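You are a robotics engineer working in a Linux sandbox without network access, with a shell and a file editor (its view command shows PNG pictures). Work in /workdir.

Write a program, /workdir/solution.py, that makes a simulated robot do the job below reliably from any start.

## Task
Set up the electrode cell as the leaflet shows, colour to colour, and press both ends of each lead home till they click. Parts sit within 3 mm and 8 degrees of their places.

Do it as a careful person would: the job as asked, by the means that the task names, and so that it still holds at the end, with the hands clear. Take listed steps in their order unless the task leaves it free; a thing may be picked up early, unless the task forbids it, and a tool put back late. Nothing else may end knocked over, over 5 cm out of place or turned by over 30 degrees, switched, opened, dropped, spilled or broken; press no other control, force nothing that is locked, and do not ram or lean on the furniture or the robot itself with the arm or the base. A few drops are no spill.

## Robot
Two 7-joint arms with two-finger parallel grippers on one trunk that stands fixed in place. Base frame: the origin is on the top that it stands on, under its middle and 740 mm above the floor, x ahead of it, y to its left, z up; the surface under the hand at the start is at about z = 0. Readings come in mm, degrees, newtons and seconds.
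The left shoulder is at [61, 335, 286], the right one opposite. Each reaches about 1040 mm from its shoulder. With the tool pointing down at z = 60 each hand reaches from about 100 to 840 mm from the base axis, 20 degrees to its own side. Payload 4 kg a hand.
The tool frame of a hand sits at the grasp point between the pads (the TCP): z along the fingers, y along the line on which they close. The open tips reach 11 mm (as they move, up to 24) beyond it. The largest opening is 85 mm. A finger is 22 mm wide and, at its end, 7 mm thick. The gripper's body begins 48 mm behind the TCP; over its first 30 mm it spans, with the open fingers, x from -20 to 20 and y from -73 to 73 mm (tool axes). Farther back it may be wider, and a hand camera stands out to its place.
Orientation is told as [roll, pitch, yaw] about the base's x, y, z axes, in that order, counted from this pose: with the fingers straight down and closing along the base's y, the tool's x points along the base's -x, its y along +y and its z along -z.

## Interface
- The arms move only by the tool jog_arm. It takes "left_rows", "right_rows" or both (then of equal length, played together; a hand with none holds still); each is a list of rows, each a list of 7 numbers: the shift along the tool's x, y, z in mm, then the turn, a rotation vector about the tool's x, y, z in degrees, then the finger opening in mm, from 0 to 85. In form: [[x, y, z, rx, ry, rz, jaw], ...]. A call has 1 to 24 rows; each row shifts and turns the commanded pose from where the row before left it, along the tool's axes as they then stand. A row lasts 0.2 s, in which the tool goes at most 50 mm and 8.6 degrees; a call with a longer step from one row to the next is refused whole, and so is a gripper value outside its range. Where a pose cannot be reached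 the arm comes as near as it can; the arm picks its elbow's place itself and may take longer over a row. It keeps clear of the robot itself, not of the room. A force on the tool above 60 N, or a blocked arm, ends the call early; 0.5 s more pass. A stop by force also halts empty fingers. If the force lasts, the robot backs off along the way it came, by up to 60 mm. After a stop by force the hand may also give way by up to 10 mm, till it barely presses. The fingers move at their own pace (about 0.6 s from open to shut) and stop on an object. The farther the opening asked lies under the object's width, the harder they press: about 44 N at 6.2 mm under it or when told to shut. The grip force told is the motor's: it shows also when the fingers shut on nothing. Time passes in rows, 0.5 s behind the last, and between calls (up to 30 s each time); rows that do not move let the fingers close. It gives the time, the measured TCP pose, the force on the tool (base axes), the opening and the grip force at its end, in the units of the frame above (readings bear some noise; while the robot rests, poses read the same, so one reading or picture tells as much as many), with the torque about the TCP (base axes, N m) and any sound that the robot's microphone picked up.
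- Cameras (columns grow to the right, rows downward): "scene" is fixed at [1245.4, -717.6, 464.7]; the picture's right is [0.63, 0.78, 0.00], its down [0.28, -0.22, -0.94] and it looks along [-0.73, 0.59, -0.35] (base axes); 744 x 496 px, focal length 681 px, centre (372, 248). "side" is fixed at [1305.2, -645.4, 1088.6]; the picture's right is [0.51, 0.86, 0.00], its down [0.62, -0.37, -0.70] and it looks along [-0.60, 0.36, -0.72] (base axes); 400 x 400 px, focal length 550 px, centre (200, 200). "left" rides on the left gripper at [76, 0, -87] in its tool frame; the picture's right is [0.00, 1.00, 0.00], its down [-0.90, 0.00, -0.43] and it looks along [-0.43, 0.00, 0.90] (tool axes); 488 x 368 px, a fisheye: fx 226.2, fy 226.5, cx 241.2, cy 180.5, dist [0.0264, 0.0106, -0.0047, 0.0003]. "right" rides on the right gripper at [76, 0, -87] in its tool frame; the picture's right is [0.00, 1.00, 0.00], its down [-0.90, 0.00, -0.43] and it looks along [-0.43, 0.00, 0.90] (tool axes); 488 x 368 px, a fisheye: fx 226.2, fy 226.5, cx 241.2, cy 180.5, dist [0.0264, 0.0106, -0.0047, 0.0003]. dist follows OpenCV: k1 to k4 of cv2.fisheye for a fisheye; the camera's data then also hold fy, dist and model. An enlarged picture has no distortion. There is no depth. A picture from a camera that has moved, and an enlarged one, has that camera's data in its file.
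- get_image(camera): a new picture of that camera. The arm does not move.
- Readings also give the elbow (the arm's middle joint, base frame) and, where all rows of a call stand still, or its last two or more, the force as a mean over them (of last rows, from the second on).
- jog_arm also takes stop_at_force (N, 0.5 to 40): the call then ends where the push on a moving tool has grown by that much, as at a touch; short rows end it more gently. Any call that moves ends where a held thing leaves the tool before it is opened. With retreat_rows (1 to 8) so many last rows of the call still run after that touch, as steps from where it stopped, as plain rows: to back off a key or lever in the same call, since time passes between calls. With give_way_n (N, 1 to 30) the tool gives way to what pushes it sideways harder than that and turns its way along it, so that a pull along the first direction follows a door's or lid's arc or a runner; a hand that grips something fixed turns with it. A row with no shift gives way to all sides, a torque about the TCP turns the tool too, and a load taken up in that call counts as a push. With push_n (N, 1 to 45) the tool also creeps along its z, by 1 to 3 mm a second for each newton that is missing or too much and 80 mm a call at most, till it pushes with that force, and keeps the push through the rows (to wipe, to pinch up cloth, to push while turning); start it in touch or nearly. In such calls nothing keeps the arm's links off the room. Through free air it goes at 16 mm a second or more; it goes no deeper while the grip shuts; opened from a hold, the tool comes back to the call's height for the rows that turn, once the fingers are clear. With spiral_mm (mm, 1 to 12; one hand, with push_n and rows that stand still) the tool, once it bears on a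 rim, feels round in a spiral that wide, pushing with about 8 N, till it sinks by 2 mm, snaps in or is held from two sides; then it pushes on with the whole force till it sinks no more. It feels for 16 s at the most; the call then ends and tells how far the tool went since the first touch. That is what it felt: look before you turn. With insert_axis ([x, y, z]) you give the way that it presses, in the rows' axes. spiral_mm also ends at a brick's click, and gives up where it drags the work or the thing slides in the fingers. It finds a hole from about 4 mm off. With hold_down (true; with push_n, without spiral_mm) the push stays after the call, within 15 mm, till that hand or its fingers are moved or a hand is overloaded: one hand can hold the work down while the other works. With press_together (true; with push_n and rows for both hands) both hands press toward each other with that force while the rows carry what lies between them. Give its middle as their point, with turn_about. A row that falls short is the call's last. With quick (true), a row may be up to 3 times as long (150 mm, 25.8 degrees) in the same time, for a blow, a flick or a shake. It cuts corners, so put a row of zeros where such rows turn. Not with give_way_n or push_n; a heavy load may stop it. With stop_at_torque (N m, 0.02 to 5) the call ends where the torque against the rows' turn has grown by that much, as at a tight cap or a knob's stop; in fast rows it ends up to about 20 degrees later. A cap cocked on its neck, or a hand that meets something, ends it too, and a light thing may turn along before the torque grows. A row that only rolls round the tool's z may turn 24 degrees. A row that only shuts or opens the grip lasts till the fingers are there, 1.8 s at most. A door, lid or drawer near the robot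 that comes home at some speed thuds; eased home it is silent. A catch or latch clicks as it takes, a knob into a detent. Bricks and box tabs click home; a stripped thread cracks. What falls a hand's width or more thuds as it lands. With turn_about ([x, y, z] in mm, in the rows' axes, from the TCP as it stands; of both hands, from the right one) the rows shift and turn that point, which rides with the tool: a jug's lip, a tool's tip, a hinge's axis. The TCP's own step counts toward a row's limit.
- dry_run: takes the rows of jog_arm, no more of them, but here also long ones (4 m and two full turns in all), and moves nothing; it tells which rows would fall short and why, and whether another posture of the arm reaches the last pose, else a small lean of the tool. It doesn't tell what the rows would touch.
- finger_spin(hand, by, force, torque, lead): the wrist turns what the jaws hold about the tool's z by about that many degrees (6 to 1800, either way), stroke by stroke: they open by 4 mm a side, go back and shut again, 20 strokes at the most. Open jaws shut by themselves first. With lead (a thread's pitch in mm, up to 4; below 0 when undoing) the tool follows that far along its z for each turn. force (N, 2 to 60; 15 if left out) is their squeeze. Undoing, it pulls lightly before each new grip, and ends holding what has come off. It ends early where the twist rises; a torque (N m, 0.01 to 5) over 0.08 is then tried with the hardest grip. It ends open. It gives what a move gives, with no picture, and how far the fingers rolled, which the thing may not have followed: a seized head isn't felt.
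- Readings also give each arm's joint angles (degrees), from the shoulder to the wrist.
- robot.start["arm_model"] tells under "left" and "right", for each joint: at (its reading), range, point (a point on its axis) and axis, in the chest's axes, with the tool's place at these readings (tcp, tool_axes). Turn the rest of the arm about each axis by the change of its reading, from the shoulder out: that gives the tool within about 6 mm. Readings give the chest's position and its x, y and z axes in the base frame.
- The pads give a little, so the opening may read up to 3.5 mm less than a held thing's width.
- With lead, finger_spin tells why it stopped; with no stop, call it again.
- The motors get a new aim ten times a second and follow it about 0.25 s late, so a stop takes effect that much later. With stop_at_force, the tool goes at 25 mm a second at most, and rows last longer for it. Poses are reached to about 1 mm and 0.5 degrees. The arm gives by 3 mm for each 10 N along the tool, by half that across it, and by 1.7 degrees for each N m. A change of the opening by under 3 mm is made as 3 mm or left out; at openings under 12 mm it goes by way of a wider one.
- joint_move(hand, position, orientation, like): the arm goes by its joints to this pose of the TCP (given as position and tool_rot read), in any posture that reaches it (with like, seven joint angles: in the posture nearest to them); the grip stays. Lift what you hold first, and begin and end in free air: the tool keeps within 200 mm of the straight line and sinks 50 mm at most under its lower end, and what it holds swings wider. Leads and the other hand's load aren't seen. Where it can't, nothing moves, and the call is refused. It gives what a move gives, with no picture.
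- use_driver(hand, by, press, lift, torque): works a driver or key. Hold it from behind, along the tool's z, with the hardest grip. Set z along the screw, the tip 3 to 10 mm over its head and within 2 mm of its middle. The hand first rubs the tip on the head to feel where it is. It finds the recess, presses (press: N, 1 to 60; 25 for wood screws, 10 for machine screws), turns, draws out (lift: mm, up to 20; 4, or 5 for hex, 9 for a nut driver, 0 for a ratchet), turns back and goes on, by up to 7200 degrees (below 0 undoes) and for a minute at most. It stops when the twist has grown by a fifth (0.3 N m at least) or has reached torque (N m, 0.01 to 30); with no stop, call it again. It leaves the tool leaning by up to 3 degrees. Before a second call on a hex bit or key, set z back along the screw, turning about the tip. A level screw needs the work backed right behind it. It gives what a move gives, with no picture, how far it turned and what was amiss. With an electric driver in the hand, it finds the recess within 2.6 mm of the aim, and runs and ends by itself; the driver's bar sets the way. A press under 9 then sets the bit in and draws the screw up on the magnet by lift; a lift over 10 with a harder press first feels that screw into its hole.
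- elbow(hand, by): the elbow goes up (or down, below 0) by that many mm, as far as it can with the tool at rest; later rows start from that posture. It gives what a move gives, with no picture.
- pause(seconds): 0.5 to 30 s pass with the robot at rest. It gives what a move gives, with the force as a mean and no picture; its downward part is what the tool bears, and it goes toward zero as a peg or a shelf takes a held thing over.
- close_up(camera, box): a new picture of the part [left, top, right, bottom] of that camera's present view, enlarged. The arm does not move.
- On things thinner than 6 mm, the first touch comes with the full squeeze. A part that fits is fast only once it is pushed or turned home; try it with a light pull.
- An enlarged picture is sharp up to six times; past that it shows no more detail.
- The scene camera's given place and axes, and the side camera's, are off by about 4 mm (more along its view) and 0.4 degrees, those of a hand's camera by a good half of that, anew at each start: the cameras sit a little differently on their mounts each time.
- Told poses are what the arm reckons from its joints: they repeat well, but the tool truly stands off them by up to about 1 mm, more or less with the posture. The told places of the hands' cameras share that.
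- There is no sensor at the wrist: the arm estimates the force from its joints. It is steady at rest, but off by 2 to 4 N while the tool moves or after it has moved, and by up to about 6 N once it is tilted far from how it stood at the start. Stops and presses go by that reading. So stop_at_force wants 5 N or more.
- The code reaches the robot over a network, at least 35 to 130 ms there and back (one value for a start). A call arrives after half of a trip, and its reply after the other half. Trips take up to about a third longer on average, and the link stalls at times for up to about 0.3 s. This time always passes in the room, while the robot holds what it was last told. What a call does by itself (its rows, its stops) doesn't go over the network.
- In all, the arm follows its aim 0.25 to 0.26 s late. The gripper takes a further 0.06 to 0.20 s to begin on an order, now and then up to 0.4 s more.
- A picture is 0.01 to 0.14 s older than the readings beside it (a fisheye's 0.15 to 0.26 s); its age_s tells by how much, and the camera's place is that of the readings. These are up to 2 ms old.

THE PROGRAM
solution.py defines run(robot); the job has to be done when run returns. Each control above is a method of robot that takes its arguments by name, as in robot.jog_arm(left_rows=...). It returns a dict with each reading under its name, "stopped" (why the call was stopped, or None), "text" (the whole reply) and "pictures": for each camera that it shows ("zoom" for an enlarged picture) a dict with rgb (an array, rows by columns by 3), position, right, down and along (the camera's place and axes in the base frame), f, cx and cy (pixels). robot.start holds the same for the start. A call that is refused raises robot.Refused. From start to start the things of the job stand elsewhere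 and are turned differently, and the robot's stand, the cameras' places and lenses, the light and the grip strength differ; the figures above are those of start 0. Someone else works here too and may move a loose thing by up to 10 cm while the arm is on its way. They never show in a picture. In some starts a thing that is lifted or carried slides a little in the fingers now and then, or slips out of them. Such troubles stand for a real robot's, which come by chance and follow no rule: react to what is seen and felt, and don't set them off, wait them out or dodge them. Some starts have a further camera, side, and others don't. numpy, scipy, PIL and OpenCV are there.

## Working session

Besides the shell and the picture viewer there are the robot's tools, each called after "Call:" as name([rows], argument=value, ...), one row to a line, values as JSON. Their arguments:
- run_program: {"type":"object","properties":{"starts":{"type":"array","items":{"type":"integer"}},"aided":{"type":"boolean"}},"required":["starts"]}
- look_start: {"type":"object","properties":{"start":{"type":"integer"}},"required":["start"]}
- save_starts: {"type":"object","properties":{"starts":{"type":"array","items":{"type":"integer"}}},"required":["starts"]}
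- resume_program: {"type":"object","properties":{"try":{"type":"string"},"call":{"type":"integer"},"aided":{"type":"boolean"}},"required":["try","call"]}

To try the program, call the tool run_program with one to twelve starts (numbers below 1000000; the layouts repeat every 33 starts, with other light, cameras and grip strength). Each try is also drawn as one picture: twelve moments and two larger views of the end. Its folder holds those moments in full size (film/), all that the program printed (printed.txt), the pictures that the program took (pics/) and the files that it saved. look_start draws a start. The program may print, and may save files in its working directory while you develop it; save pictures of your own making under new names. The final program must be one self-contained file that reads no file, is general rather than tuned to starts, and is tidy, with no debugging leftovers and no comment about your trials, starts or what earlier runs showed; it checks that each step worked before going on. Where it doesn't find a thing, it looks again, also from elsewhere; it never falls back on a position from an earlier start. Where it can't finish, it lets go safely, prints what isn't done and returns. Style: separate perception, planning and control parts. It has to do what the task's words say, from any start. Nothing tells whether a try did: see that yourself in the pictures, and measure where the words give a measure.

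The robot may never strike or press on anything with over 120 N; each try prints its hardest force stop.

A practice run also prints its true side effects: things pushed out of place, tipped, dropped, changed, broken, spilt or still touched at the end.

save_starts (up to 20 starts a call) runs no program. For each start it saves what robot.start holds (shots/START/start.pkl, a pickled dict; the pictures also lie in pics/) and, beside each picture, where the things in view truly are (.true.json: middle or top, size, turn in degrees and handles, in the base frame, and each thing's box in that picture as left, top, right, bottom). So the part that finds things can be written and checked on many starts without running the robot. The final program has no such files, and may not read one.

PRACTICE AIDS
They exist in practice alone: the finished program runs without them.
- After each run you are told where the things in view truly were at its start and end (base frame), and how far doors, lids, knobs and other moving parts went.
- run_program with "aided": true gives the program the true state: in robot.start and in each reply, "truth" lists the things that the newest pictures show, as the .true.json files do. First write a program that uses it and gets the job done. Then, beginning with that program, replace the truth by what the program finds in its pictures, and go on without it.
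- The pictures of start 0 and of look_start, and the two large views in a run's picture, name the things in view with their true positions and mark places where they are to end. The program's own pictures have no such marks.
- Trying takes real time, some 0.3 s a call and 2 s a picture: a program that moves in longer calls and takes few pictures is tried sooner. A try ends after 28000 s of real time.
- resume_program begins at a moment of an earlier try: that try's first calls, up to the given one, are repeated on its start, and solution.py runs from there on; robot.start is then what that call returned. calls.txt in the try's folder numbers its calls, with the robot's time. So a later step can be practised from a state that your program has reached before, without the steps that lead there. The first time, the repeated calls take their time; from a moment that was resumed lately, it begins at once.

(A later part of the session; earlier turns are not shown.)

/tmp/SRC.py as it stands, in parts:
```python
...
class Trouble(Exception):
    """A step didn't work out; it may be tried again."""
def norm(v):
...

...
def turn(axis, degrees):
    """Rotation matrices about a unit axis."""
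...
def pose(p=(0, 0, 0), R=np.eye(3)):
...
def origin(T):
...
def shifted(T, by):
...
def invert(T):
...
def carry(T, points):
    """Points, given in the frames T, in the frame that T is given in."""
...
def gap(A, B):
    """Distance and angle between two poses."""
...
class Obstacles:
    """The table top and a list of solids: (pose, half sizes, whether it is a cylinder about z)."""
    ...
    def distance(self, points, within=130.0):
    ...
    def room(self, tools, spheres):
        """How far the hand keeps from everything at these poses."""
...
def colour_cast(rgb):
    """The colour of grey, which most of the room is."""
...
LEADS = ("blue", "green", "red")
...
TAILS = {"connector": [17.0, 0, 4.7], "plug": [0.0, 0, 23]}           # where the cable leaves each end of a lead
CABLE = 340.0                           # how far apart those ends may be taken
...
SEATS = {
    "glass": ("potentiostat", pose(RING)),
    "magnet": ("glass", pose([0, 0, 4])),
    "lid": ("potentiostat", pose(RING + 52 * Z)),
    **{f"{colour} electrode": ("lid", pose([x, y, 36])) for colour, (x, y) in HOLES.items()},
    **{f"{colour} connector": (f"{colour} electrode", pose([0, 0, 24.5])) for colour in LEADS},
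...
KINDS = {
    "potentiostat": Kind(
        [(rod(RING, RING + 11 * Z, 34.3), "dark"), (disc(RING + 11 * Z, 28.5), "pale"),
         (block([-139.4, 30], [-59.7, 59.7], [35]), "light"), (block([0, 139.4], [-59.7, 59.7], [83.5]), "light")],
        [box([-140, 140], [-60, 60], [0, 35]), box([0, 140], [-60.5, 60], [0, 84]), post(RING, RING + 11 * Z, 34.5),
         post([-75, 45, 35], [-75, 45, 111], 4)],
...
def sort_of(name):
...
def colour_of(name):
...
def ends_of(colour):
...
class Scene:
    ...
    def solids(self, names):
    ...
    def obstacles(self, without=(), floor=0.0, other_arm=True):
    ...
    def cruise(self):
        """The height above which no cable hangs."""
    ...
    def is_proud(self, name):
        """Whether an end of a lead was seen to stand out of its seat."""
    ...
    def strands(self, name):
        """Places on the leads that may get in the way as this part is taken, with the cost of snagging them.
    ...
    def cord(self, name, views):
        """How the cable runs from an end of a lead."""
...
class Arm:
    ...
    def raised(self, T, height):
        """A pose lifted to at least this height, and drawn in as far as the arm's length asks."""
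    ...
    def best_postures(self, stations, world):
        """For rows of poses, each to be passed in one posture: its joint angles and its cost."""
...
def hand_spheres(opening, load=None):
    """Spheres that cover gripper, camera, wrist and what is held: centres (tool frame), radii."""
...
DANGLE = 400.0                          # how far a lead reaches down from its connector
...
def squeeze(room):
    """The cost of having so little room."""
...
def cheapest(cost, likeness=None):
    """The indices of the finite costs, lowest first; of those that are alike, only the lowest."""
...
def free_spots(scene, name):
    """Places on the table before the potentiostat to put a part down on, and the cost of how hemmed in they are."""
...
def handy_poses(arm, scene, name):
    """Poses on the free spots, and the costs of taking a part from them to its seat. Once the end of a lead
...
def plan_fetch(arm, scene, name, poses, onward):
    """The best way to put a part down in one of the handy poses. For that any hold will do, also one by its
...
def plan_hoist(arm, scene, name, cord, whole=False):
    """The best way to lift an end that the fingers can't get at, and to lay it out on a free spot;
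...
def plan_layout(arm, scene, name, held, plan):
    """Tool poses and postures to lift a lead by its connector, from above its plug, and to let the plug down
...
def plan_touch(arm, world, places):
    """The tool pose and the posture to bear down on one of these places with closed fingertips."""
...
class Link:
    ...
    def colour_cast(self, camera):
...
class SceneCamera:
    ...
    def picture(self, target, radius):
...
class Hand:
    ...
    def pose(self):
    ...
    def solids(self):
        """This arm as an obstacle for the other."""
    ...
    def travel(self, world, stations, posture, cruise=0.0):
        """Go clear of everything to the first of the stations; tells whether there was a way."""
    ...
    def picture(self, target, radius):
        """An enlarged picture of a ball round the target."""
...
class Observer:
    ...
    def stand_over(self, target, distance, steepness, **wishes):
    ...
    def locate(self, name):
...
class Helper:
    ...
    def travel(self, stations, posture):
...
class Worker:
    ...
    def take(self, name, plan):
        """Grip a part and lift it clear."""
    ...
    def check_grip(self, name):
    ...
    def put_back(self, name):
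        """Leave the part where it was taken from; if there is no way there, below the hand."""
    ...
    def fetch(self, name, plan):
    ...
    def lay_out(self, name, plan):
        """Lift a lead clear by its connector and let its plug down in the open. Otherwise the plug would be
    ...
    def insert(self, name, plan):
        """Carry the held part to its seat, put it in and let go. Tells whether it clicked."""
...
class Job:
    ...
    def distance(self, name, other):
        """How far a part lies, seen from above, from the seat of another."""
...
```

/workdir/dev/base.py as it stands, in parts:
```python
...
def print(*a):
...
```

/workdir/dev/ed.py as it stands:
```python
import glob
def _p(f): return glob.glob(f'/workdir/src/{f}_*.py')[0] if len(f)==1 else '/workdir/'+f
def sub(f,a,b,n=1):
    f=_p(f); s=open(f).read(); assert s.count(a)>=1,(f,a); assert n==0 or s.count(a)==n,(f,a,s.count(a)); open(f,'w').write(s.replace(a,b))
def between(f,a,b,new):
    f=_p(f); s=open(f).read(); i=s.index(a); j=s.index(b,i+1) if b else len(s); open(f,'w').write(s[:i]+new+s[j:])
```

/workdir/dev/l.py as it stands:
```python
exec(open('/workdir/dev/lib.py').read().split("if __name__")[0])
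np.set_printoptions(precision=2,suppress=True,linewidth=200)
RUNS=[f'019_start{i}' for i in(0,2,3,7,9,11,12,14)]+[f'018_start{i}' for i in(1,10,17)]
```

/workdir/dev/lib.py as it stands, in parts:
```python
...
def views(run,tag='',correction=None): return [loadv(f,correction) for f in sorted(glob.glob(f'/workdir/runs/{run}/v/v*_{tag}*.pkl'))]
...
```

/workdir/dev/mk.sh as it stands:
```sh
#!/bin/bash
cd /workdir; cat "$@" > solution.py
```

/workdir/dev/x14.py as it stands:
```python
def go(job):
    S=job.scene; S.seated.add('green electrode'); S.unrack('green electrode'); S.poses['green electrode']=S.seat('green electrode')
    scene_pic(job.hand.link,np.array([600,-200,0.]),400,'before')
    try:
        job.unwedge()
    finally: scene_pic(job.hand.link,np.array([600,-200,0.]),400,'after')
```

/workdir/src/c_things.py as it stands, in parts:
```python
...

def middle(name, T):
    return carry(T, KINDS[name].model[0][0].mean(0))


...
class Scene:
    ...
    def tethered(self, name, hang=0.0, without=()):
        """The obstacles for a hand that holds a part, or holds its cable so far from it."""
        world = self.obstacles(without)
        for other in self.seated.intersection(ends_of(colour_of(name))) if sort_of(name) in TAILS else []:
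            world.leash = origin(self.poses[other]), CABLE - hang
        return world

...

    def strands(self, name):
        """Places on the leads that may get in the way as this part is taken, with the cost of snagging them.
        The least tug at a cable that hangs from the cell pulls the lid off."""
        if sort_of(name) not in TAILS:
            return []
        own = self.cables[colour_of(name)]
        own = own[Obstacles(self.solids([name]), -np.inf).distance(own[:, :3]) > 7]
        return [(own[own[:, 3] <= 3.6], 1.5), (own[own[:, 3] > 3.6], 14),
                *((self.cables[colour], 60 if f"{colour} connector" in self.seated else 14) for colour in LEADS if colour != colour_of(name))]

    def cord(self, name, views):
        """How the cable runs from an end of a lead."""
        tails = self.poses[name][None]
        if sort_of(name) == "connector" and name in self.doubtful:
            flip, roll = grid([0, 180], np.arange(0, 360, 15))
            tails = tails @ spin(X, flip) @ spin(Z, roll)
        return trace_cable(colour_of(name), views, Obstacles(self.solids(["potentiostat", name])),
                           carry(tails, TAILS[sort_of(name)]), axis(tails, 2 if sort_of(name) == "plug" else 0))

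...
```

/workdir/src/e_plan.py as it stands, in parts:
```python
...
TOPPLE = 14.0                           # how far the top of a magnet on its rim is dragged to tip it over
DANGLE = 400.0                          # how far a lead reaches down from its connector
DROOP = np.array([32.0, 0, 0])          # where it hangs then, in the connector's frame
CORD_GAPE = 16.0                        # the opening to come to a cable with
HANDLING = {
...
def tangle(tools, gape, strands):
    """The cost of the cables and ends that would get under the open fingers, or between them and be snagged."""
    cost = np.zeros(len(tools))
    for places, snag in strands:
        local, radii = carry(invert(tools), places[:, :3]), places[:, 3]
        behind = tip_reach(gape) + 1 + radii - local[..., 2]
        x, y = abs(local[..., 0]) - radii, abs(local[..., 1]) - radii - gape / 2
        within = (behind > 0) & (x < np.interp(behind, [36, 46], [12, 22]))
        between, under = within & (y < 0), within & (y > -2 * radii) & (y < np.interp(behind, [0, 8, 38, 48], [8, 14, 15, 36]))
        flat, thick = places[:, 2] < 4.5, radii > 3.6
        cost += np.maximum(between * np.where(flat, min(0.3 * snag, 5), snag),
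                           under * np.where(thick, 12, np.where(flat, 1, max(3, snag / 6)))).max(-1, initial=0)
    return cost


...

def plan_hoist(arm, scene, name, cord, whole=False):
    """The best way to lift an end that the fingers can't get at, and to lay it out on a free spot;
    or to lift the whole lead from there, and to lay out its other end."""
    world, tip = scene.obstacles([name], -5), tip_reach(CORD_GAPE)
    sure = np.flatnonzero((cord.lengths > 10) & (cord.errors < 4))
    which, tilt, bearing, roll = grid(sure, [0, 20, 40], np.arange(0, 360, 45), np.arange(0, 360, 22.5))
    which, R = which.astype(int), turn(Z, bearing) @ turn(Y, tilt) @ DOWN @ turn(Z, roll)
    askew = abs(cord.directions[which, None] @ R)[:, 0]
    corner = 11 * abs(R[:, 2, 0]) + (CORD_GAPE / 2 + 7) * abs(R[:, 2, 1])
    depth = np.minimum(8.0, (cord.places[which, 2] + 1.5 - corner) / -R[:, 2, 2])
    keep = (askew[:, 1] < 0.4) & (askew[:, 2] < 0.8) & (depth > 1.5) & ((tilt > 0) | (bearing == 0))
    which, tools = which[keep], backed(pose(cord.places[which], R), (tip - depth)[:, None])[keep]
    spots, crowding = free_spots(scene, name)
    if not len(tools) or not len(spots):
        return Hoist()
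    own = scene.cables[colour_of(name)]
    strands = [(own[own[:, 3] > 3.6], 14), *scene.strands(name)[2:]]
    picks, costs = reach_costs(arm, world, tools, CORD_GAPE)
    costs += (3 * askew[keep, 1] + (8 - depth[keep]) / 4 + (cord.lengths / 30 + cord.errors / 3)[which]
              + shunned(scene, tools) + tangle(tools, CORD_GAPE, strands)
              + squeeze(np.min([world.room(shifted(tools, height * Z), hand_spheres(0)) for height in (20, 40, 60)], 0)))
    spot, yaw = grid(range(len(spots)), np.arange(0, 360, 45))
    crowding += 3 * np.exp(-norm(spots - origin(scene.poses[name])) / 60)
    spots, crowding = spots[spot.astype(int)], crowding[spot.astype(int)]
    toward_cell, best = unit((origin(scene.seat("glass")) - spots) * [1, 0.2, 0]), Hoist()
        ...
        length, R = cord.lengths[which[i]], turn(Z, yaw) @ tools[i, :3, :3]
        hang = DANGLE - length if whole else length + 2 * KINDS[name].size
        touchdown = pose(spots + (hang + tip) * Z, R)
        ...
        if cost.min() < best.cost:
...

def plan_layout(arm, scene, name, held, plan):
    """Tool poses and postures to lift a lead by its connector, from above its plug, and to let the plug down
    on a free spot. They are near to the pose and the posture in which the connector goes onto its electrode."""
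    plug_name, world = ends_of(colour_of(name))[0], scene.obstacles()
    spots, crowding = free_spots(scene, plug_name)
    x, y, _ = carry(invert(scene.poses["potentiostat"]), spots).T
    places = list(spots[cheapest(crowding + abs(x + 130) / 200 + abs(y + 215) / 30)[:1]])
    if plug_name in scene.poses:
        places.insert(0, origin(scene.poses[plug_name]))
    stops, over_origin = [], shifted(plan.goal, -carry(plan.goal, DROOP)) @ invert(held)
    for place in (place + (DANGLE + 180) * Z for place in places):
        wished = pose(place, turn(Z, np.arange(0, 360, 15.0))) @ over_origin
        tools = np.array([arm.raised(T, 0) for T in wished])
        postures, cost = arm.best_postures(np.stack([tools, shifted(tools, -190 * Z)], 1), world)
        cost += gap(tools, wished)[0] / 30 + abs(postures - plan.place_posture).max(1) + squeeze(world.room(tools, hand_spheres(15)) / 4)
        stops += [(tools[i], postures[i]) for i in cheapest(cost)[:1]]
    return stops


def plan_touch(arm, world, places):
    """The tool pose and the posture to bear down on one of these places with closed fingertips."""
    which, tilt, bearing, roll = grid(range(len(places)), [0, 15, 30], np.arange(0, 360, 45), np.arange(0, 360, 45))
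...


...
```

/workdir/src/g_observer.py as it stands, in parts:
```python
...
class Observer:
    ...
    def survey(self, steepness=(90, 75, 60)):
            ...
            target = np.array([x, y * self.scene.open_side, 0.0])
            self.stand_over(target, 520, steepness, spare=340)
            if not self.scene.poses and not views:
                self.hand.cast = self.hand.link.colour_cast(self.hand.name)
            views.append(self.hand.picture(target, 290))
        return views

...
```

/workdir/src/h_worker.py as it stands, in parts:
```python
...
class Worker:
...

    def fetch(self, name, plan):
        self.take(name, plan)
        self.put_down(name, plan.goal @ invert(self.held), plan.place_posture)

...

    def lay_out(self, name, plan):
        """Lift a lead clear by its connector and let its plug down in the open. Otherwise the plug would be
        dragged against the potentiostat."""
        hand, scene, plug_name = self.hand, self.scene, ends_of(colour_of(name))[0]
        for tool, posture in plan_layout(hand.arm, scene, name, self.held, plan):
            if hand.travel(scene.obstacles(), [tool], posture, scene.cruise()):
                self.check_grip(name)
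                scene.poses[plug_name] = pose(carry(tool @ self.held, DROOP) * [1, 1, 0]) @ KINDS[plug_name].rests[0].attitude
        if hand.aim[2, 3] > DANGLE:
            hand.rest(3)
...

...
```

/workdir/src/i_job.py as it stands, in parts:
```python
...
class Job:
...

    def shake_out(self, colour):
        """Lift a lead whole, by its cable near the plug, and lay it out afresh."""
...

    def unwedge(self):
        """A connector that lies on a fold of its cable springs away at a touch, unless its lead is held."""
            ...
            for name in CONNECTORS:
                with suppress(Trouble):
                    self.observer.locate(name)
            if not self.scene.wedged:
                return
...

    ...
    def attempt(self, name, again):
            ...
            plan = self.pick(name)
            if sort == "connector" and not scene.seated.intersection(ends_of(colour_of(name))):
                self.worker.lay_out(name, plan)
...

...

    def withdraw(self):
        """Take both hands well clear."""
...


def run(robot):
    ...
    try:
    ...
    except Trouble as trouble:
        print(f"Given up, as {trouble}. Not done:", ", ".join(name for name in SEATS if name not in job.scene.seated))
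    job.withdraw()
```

```bash
cd /workdir; cut -c1-190 runs/046_start38/log.txt | grep -v "share" | head -70; ls runs/046_start38/v | head -50 | tr '\n' ' '
```

```text
  #271 t409.1 jog_a r5 [458.2, 11.9, 164.6] [-13, -1, 149] F [-0.5, 1.1, 0.6] o 17.5  
  #274 t414.4 jog_a r17 [419.3, 0.1, 143.4] [30, 4, -113] F [3.2, -0.4, -0.8] o 17.5  
  #277 t417.9 jog_a r8 [479.8, 24.4, 171.3] [8, -6, -151] F [0.6, 0.3, 0.9] o 17.5  
>      ends ['blue connector']  [126, 0, 35]
>#279 inspect_end blue connector = True [518.   24.7   7.3]z[1.0, -0.07, 0.06]y86.1 d[ 2.6  5.2 -0.3] true#279 [518, 28, 8] y86 t90 
  #280 t423.2 jog_a r8 [669.0, -212.5, 155.7] [15, 6, -178] F [0.8, -2.5, 0.7] o 17.5  
  #283 t428.5 jog_a r17 [695.2, -260.8, 170.6] [-14, -20, 88] F [0.8, 1.8, 1.9] o 17.5  
  #286 t431.9 jog_a r7 [684.3, -196.7, 156.7] [-26, -8, 60] F [1.6, -0.4, 1.1] o 17.5  
>      ends ['green connector', 'green plug']  WEDGED {'green connector'} [49, 180, 138]
>#288 inspect_end green connector = True [ 737.2 -246.3    8.2]z[0.23, 0.97, 0.03]y166.8 d[3.1 5.2 0.6] true#288 [734, -246, 7] y167 t90 cpu4
  #289 t438.9 jog_a r9 [588.4, 50.8, 151.6] [-13, 14, 117] F [2.4, -0.5, 1.0] o 17.5  
  #292 t442.7 jog_a r9 [658.8, -26.9, 176.5] [0, -23, 90] F [1.9, 0.5, 1.2] o 17.5  
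  #295 t447.0 jog_a r12 [608.4, -46.1, 164.8] [8, -37, 18] F [1.7, 1.0, 0.6] o 17.5  
>      ends ['red connector']  WEDGED {'green connector'} [228, 12, 105]
>#297 inspect_end red connector = True [651.5  -7.1   7.7]z[-0.48, -0.88, 0.03]y-28.6 d[-7.6 -1.6 -2.8] true#297 [655, -10, 8] y-27 t90 
  #298 t454.6 jog_a r17 [773.7, -147.0, 146.6] [-13, 14, 117] F [-0.1, 1.1, -0.2] o 17.5  
  #301 t459.2 jog_a r13 [775.8, -215.7, 158.3] [-18, -35, 55] F [0.7, 1.5, -0.4] o 17.5  
  #304 t466.0 jog_a r24 [734.6, -133.0, 104.8] [32, 33, -176] F [1.5, -1.2, 0.3] o 17.5  
  #305 t467.2 jog_a r3 [729.5, -122.6, 97.8] [44, 21, -161] F [1.3, -1.8, -1.4] o 17.5  
>      ends ['green connector', 'green plug']  WEDGED {'green connector'} [0, 250, 137]
> #307 inspect_end green plug = True [ 845.8 -202.3    6.6]z[1.0, -0.04, 0.01]y87.5 d[ 0.6 -0.1 -0.7] true#307 [843, -203, 6] y-91 t90 
  #308 t473.0 jog_a r5 [809.1, -208.1, 106.9] [19, 31, -170] F [1.7, 1.8, -0.2] o 17.5  
  #311 t477.6 jog_a r13 [838.7, -222.4, 135.8] [-30, 4, 113] F [1.3, 0.4, 1.8] o 17.5  
> #313 inspect_cord green plug = z[7, 7, 6, 4, 2, 2, 3, 3, 3, 2, 2] e[1, 1, 1, 1, 1, 1, 1, 2, 2, 1, 1] [ 845.8 -202.3    6.6]z[1.0, -0.04, 0.01]y87.5  true#313 [843, -203, 6] y-91 t90 
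> #313 plan_hoist green plug = Hoist(11.6 at [ 870.  -204.4   24.3] hang 384 to [ 460.2 -333.2  408.5]) 
  #314 t480.6 jog_a r1 [838.6, -222.5, 135.8] [-30, 4, 113] F [0.6, 0.6, 1.6] o 17.5  
  #315 t484.2 jog_a r11 [830.9, -205.8, 69.0] [0, 40, 180] F [1.3, 0.5, 1.2] o 17.5  
  #316 t485.8 jog_a r5 [846.0, -205.6, 51.0] [0, 40, 180] F [0.9, 1.7, -0.7] o 17.5 {'stop_at_force': 6.0} 
  #317 t487.3 jog_a r4 [856.9, -204.4, 39.3] [0, 40, 180] F [1.4, -0.1, -2.1] o 17.5 {'stop_at_force': 6.0} 
  #318 t489.8 jog_a r8 [870.2, -204.0, 28.2] [0, 40, 180] F [1.6, -0.5, 2.4] o 17.5 {'stop_at_force': 6.0} ["stopped in row 8 (right hand): the force on the tool changed by as much as was as
  #319 t492.4 jog_a r6 [830.9, -204.6, 68.7] [0, 40, 180] F [2.7, -0.4, 0.3] o 17.5  ['heard: thud, thud']
> #319 hoist green connector TROUBLE something is under the fingers true#319 [622, -705, -608] y172 t135
>#319 shake_out green TROUBLE something is under the fingers 
  #320 t495.6 jog_a r12 [452.1, -15.0, 156.4] [-15, 7, 178] F [-0.9, -0.7, 0.8] o 17.5  ['heard: thud, thud']
  #323 t500.3 jog_a r14 [447.0, 38.0, 158.6] [25, -10, -117] F [0.1, -1.1, -0.2] o 17.5  
  #326 t504.2 jog_a r10 [467.9, -31.2, 157.1] [26, -8, -60] F [-0.2, 0.0, -0.5] o 17.5  
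>      ends ['blue connector']  WEDGED {'green connector'} [145, 0, 36]
>#328 inspect_end blue connector = True [517.6  25.2   8.5]z[0.99, -0.1, 0.06]y84.6 d[-0.3  0.5  1.2] true#328 [518, 28, 8] y86 t90 
  #329 t510.5 jog_a r14 [660.5, -245.5, 157.4] [15, 7, -148] F [0.4, -1.2, 1.7] o 17.5  
  #332 t515.9 jog_a r17 [666.3, -260.3, 160.3] [-25, -10, 117] F [1.7, 0.7, 1.2] o 17.5  
  #335 t519.9 jog_a r11 [650.0, -191.0, 140.6] [-39, -15, 63] F [1.0, 0.6, 0.1] o 17.5  
>      ends []  WEDGED {'green connector'} [25, 0, 179]
>#337 inspect_end green connector = False [ 737.2 -246.9    9.2]z[0.21, 0.98, 0.04]y166.8  true#337 [128, -1512, -729] y118 t180 
  #338 t525.2 jog_a r15 [602.3, -211.6, 263.6] [-8, 16, 149] F [1.7, -0.5, 0.0] o 17.5  
  #341 t528.3 jog_a r6 [402.8, -199.4, 415.2] [-15, 3, 148] F [1.1, 0.5, 1.5] o 17.5  
  #344 t532.4 jog_a r10 [118.0, -175.7, 430.0] [0, 3, -150] F [-0.1, -0.8, 0.5] o 17.5  
  #347 t537.5 jog_a r16 [643.1, -184.1, 373.5] [-30, 1, 115] F [1.4, 2.2, -1.0] o 17.5  
  #350 t541.3 jog_a r10 [533.8, 55.9, 398.1] [-8, 16, 178] F [0.2, 0.4, 0.5] o 17.5  
>#352 survey  = [4] 
  #353 t546.2 jog_a r10 [544.2, -163.6, 214.9] [0, -8, 121] F [1.6, 0.0, 1.0] o 17.5  
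  #356 t549.2 jog_a r5 [524.3, -251.8, 199.1] [-24, -32, 126] F [0.5, 2.4, 1.3] o 17.5  
  #359 t552.8 jog_a r8 [489.2, -158.7, 201.4] [-25, -10, 87] F [0.4, -1.3, 0.3] o 17.5  
>      ends []  WEDGED {'green connector'} [39, 37, 63]
>#361 inspect_end green connector = False 
  #362 t556.8 jog_a r6 [334.0, -179.3, 392.0] [-25, -13, 89] F [0.4, -0.1, -0.6] o 17.5  
  #365 t559.5 jog_a r4 [179.6, -182.8, 434.1] [0, -12, 90] F [0.5, 0.6, -0.5] o 17.5  
  #368 t563.6 jog_a r11 [614.6, -78.9, 353.2] [-26, 17, 115] F [1.2, -0.1, -1.0] o 17.5  
  #371 t567.6 jog_a r7 [532.9, -37.3, 372.8] [-30, 1, 146] F [1.6, 2.3, 0.7] o 17.5  
>#373 survey  = [4] 
  #374 t572.2 jog_a r6 [518.8, -169.7, 217.1] [-8, -6, 120] F [0.6, -0.9, 2.3] o 17.5  
  #377 t575.0 jog_a r4 [518.4, -252.7, 202.9] [-24, -31, 126] F [0.3, 2.9, 1.0] o 17.5  
  #380 t579.9 jog_a r15 [500.2, -224.6, 208.6] [8, -37, 18] F [0.1, 1.5, 1.8] o 17.5  
>      ends []  WEDGED {'green connector'} [57, 39, 69]
>#382 inspect_end green connector = False 
  #383 t586.7 jog_a r23 [586.2, -48.0, 156.1] [-15, 7, 178] F [0.8, 1.0, -0.1] o 17.5  
  #386 t591.4 jog_a r14 [581.2, 4.9, 160.0] [25, -10, -117] F [0.9, -1.4, 0.3] o 17.5  
  #389 t595.2 jog_a r10 [601.7, -63.5, 157.4] [26, -8, -60] F [0.0, 0.7, -0.9] o 17.5  
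>      ends ['red connector']  WEDGED {'green connector'} [214, 0, 126]
>#391 inspect_end red connector = True [653.7  -9.6   8.4]z[-0.62, -0.78, -0.03]y-38.6 d[ 2.2 -2.4  0.6] true#391 [656, -13, 7] y-39 t90 
  #392 t601.5 jog_a r9 [774.1, -259.3, 145.7] [13, 14, -118] F [-0.3, -1.2, 0.4] o 17.5  
route517.pk start.pk v0270_before.pkl v0273_inspect_end-blue-connector.pkl v0276_inspect_end-blue-connector.pkl v0279_inspect_end-blue-connector.pkl v0282_inspect_end-green-connector.pkl v0285_inspect_end-green-connector.pkl v0288_inspect_end-green-connector.pkl v0291_inspect_end-red-connector.pkl v0294_inspect_end-red-connector.pkl v0297_inspect_end-red-connector.pkl v0300_inspect_end-green-plug.pkl v0303_inspect_end-green-plug.pkl v0307_inspect_end-green-plug.pkl v0310_inspect_cord-green-plug.pkl v0313_inspect_cord-green-plug.pkl v0322_inspect_end-blue-connector.pkl v0325_inspect_end-blue-connector.pkl v0328_inspect_end-blue-connector.pkl v0331_inspect_end-green-connector.pkl v0334_inspect_end-green-connector.pkl v0337_inspect_end-green-connector.pkl v0340_.pkl v0343_survey-.pkl v0346_survey-.pkl v0349_survey-.pkl v0352_survey-.pkl v0355_inspect_end-green-connector.pkl v0358_inspect_end-green-connector.pkl v0361_inspect_end-green-connector.pkl v0364_survey-.pkl v0367_survey-.pkl v0370_survey-.pkl v0373_survey-.pkl v0376_inspect_end-green-connector.pkl v0379_inspect_end-green-connector.pkl v0382_inspect_end-green-connector.pkl v0385_inspect_end-red-connector.pkl v0388_inspect_end-red-connector.pkl v0391_inspect_end-red-connector.pkl v0394_inspect_end-green-plug.pkl v0397_inspect_end-green-plug.pkl v0400_inspect_end-green-plug.pkl v0403_shake_out-green.pkl v0406_survey-.pkl v0409_survey-.pkl v0412_survey-.pkl v0415_survey-.pkl v0418_survey-.pkl 
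```

```bash
cd /workdir; RAW=1 python3 dev/ov.py 3 0.8 046_38:0270,0300,0303,0307,0310,0313 2>&1 | tail -3; grep "#318" runs/046_start38/log.txt | cut -c1-400
```

```text
  #318 t489.8 jog_a r8 [870.2, -204.0, 28.2] [0, 40, 180] F [1.6, -0.5, 2.4] o 17.5 {'stop_at_force': 6.0} ["stopped in row 8 (right hand): the force on the tool changed by as much as was asked; the commanded pose now lies on the row's line, as far along as t"]
```

View /tmp/v.png

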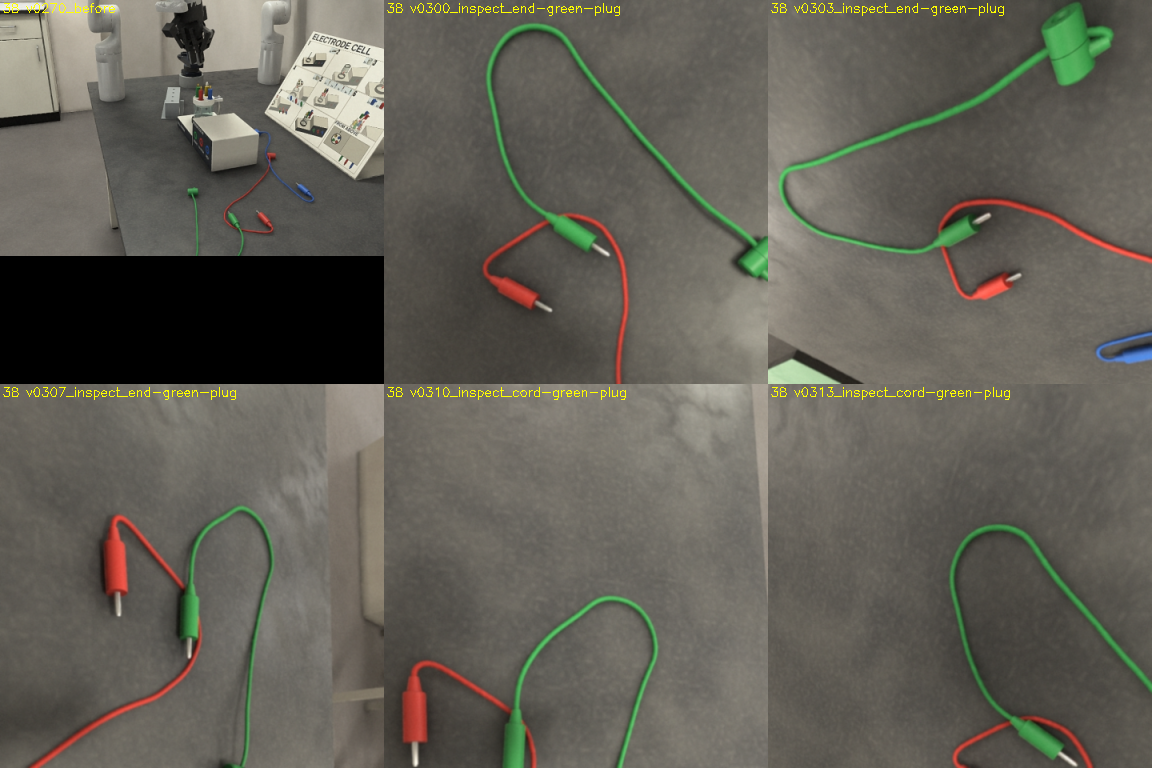

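```bash
cd /workdir; cut -c1-230 runs/044_start38/log.txt | grep -v "share" | sed -n '5,30p'; sed -n '/^def tip_reach/,/^class Arm/p' src/d_motion.py
```

```text
>#279 inspect_end green plug = True [ 846.  -202.7    6. ]z[1.0, -0.03, 0.03]y88.1 d[ 2.7  3.5 -0.2] true#279 [843, -203, 6] y-91 t90 
>#279 plan_fetch green plug = Plan(4.3 tilt 120 G[-2.6 22.4  2. ] to [ 700.2 -332.2    6. ]z[1.0, -0.03, 0.0]y88.3) 
  #280 t424.2 jog_a r1 [778.1, -283.5, 139.0] [-30, 6, 176] F [1.1, 0.2, 0.7] o 20.9  
  #281 t426.8 jog_a r6 [815.7, -204.7, 78.9] [0, 31, 178] F [0.8, 0.3, -0.2] o 20.9  
> #283 refine green plug = True [ 846.4 -202.6    6. ]z[1.0, -0.03, 0.03]y88.0 d[0.4 0.2 0. ] true#283 [843, -203, 6] y-91 t90 
  #284 t430.4 jog_a r5 [828.3, -202.3, 59.7] [0, 31, 178] F [1.0, 1.0, -0.1] o 20.9 {'stop_at_force': 6.0} 
  #285 t431.8 jog_a r4 [837.3, -202.3, 44.8] [0, 32, 178] F [0.0, -1.0, 0.5] o 20.9 {'stop_at_force': 6.0} 
  #286 t434.0 jog_a r8 [847.8, -202.9, 28.7] [0, 32, 178] F [0.7, 0.4, -0.3] o 20.9 {'stop_at_force': 6.0} 
  #287 t435.1 jog_a r1 [847.8, -202.9, 28.6] [0, 32, 178] F [0.7, 0.1, -0.3] o 12.0  
  #288 t437.1 jog_a r7 [847.6, -202.4, 63.4] [0, 32, 178] F [0.9, 0.8, 0.0] o 12.0 {'stop_at_force': 12} ['heard: thud']
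>#288 take green plug  
  #290 t439.0 jog_a r5 [700.9, -332.4, 62.7] [0, 30, 178] F [2.6, 1.6, 0.3] o 12.0  
  #291 t440.0 jog_a r2 [701.6, -332.4, 56.7] [0, 30, 178] F [1.7, -0.1, 0.1] o 12.0 {'stop_at_force': 6.0} 
  #292 t440.8 jog_a r1 [701.9, -332.6, 53.7] [0, 30, 178] F [0.0, 1.0, 0.7] o 12.0 {'stop_at_force': 6.0} 
  #293 t444.2 jog_a r14 [703.4, -332.3, 27.6] [0, 30, 178] F [1.9, 0.3, 1.8] o 12.0 {'stop_at_force': 6.0} 
  #294 t445.0 jog_a r1 [703.3, -332.2, 27.6] [0, 30, 178] F [1.9, 0.4, 2.0] o 12.0  
  #295 t446.3 jog_a r1 [703.2, -332.5, 26.6] [0, 30, 178] F [1.6, -1.1, 0.0] o 24.5  
  #296 t447.5 jog_a r3 [692.9, -331.9, 43.8] [0, 30, 178] F [0.3, 0.1, -0.1] o 24.5  
  #297 t448.3 jog_a r1 [677.7, -331.5, 70.2] [0, 30, 178] F [1.3, 0.7, 0.1] o 24.5  
  #298 t449.3 jog_a r1 [677.7, -331.7, 70.3] [0, 30, 178] F [1.2, 0.9, 0.3] o 45.1  ['heard: thud, thud']
> #298 let_go green plug  [ 701.2 -332.     5.1]z[1.0, -0.03, -0.0]y88.6  true#298 [758, -532, -734] y-81 t90 
>#298 put_down green plug  
> end cpu 5 clock 449.3
```

```bash
cd /workdir; cat > /tmp/e3.py <<'EOF'
exec(open('/workdir/dev/ed.py').read())
between('i','    def shake_out(self, colour):','    def unwedge(self):','''    def shake_out(self, name):
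        """Lift a lead whole by this end and lay it out afresh."""
        scene, arm = self.scene, self.hand.arm
        self.observer.locate(name)
        plan = plan_fetch(arm, scene, name, *handy_poses(arm, scene, name))
        if plan.cost == np.inf:
            raise Trouble(f"the hand can't get at the {name}")
        self.worker.fetch(name, plan, whole=True)

''')
sub('i','''            with suppress(Trouble):
                self.shake_out(colour_of(min(self.scene.wedged)))
''','''            plug_name = other_end(min(self.scene.wedged))
            try:
                self.shake_out(plug_name)
            except Trouble:
                self.worker.put_back(plug_name)
''')
sub('c','''def middle(name, T):
''','''def other_end(name):
    return next(end for end in ends_of(colour_of(name)) if end != name)


def middle(name, T):
''')
between('c','    def strands(self, name):','    def cord(self, name, views):','''    def strands(self, name):
        """Places on the leads that may get in the way as this part is taken, with the costs of snagging them and of
        touching them. The least tug at a cable that hangs from the cell pulls the lid off."""
        if sort_of(name) not in TAILS:
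            return []
        own, touch = self.cables[colour_of(name)], 12 if self.wedged else 1
        own = own[Obstacles(self.solids([name]), -np.inf).distance(own[:, :3]) > 7]
        return [(own[own[:, 3] <= 3.6], 1.5, touch), (own[own[:, 3] > 3.6], 14, touch),
                *((self.cables[colour], 60 if f"{colour} connector" in self.seated else 14, touch)
                  for colour in LEADS if colour != colour_of(name))]

''')
sub('e','for places, snag in strands:','for places, snag, touch in strands:')
sub('e','np.where(flat, 1, max(3, snag / 6))','np.where(flat, touch, max(3, snag / 6, touch))')
sub('e','strands = [(own[own[:, 3] > 3.6], 14), *','strands = [(own[own[:, 3] > 3.6], 14, 1), *')
sub('e','''def plan_hoist(arm, scene, name, cord, whole=False):
    """The best way to lift an end that the fingers can't get at, and to lay it out on a free spot;
    or to lift the whole lead from there, and to lay out its other end."""''','''def plan_hoist(arm, scene, name, cord):
    """The best way to lift an end that the fingers can't get at, and to lay it out on a free spot."""''')
sub('e','hang = DANGLE - length if whole else length + 2 * KINDS[name].size','hang = length + 2 * KINDS[name].size')
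sub('e','''DANGLE = 400.0                          # how far a lead reaches down from its connector
DROOP = np.array([32.0, 0, 0])          # where it hangs then, in the connector's frame
''','''DANGLE = 400.0                          # how far a lead reaches down from the end that is held
DROOP = {"connector": 32 * X, "plug": 38 * Z}         # where it hangs then, in that end's frame
''')
between('e','def plan_layout(','def plan_touch(','''def plan_layout(arm, scene, name, held, plan):
    """Tool poses and postures to lift a lead by one end, from above the other, and to let the other down
    on a free spot. They are near to the pose and the posture in which the held end is to be put down or in."""
    other, world = other_end(name), scene.obstacles()
    spots, crowding = free_spots(scene, other)
    x, y, _ = carry(invert(scene.poses["potentiostat"]), spots).T
    crowding += 6 * np.exp(-norm(spots - origin(plan.goal)) / 60)
    places = list(spots[cheapest(crowding + abs(x + 130) / 200 + abs(y + 215) / 30)[:1]])
    if other in scene.poses:
        places.insert(0, origin(scene.poses[other]))
    stops, over_origin = [], shifted(plan.goal, -carry(plan.goal, DROOP[sort_of(name)])) @ invert(held)
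    for place in (place + (DANGLE + 180) * Z for place in places):
        wished = pose(place, turn(Z, np.arange(0, 360, 15.0))) @ over_origin
        tools = np.array([arm.raised(T, 0) for T in wished])
        postures, cost = arm.best_postures(np.stack([tools, shifted(tools, -190 * Z)], 1), world)
        cost += gap(tools, wished)[0] / 30 + abs(postures - plan.place_posture).max(1) + squeeze(world.room(tools, hand_spheres(15)) / 4)
        stops += [(tools[i], postures[i]) for i in cheapest(cost)[:1]]
    return stops


''')
sub('h','''    def fetch(self, name, plan):
        self.take(name, plan)
''','''    def fetch(self, name, plan, whole=False):
        """Move a part to a free spot; if it is the end of a lead, perhaps with the whole of that."""
        self.take(name, plan)
        if whole:
            self.lay_out(name, plan)
''')
between('h','    def lay_out(self, name, plan):','        if hand.aim[2, 3] > DANGLE:','''    def lay_out(self, name, plan):
        """Lift a lead clear by the end that is held, and let its other end down in the open. Otherwise that
        would be dragged against the potentiostat."""
        hand, scene, other = self.hand, self.scene, other_end(name)
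        for tool, posture in plan_layout(hand.arm, scene, name, self.held, plan):
            if hand.travel(scene.obstacles(), [tool], posture, scene.cruise()):
                self.check_grip(name)
                scene.poses[other] = pose(carry(tool @ self.held, DROOP[sort_of(name)]) * [1, 1, 0]) @ KINDS[other].rests[0].attitude
''')
sub('i','''not scene.seated.intersection(ends_of(colour_of(name))):''','''other_end(name) not in scene.seated:''')
sub('c','''        for other in self.seated.intersection(ends_of(colour_of(name))) if sort_of(name) in TAILS else []:
            world.leash = origin(self.poses[other]), CABLE - hang
''','''        if sort_of(name) in TAILS and other_end(name) in self.seated:
            world.leash = origin(self.poses[other_end(name)]), CABLE - hang
''')
EOF
python3 /tmp/e3.py; python3 dev/res.py 042_38 267 dev/x14.py
```

```text
(no output)
```

Call:
resume_program(try="042_start38", call=267, aided=true)

```text
start 38: the program ran to its end; ended at 576 s after 101 calls; force stops 0; side effects: none; picture: runs/047_start38/film.png
truly, at the start (base frame, mm): glass cell middle [289.0, -285.0, 30.0], turned 67.0 degrees; stirring magnet middle [608.0, -212.0, 6.0], turned -109.0 degrees; cell lid middle [421.0, -255.0, 11.0], turned -99.0 degrees; green electrode middle [268.0, -156.0, 51.0], turned -19.0 degrees; red electrode middle [192.0, -130.0, 51.0], turned -19.0 degrees; blue electrode middle [306.0, -168.0, 51.0], turned -19.0 degrees; yellow gas tube middle [230.0, -143.0, 52.0], turned -19.0 degrees; green connector middle [734.0, -246.0, 7.0], turned 167.0 degrees; green plug middle [843.0, -203.0, 6.0], turned -91.0 degrees; red connector middle [655.0, -10.0, 8.0], turned -27.0 degrees; red plug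 middle [859.0, -147.0, 6.0], turned 96.0 degrees; blue connector middle [518.0, 28.0, 8.0], turned 86.0 degrees; blue plug middle [801.0, -18.0, 6.0], turned 96.0 degrees; leaflet middle [594.0, 219.0, 133.0], turned -1.0 degrees; potentiostat middle [530.0, -118.0, 56.0], turned 0.0 degrees; blue lead middle [682.0, -11.0, 4.0]
truly, at the end (base frame, mm): glass cell middle [455.0, -118.0, 65.0], turned 13.0 degrees; stirring magnet middle [454.0, -118.0, 45.0], turned -104.0 degrees; cell lid middle [455.0, -105.0, 98.0], turned -2.0 degrees; green electrode middle [440.0, -130.0, 106.0], turned -92.0 degrees; red electrode middle [467.0, -131.0, 106.0], turned -112.0 degrees; blue electrode middle [468.0, -104.0, 106.0], turned -52.0 degrees; yellow gas tube middle [441.0, -103.0, 107.0], turned -120.0 degrees; green connector middle [412.0, -273.0, 6.0], turned 74.0 degrees; green plug middle [695.0, -333.0, 8.0], turned 17.0 degrees; red connector middle [654.0, -10.0, 8.0], turned -27.0 degrees; red plug middle [859.0, -147.0, 6.0], turned 101.0 degrees; blue connector middle [518.0, 28.0, 8.0], turned 86.0 degrees; blue plug middle [801.0, -18.0, 6.0], turned 96.0 degrees; potentiostat middle [530.0, -118.0, 56.0], turned 0.0 degrees; blue lead middle [682.0, -11.0, 4.0]; red lead middle [786.0, -134.0, 3.0]
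```

```bash
cd /workdir; cat > /tmp/e4.py <<'EOF'
exec(open('/workdir/dev/ed.py').read())
sub('g','''            self.stand_over(target, 520, steepness, spare=340)
            if not self.scene.poses and not views:
                self.hand.cast = self.hand.link.colour_cast(self.hand.name)
            views.append(self.hand.picture(target, 290))
''','''            with suppress(Trouble):
                self.stand_over(target, 520, steepness, spare=340)
                if not self.scene.poses and not views:
                    self.hand.cast = self.hand.link.colour_cast(self.hand.name)
                views.append(self.hand.picture(target, 290))
''')
sub('i','''        print(f"Given up, as {trouble}. Not done:", ", ".join(name for name in SEATS if name not in job.scene.seated))
    job.withdraw()''','''        print(f"Given up, as {trouble}.")
    job.withdraw()
    if job.undone():
        print("Not done:", ", ".join(job.undone()))''')
sub('i','''    def withdraw(self):''','''    def undone(self):
        scene = self.scene
        return [name for name in SEATS if name not in scene.seated or sort_of(name) in TAILS and scene.is_proud(name)]

    def withdraw(self):''')
EOF
python3 /tmp/e4.py; dev/mk.sh src/*.py dev/dbg.py
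```

```text
(no output)
```

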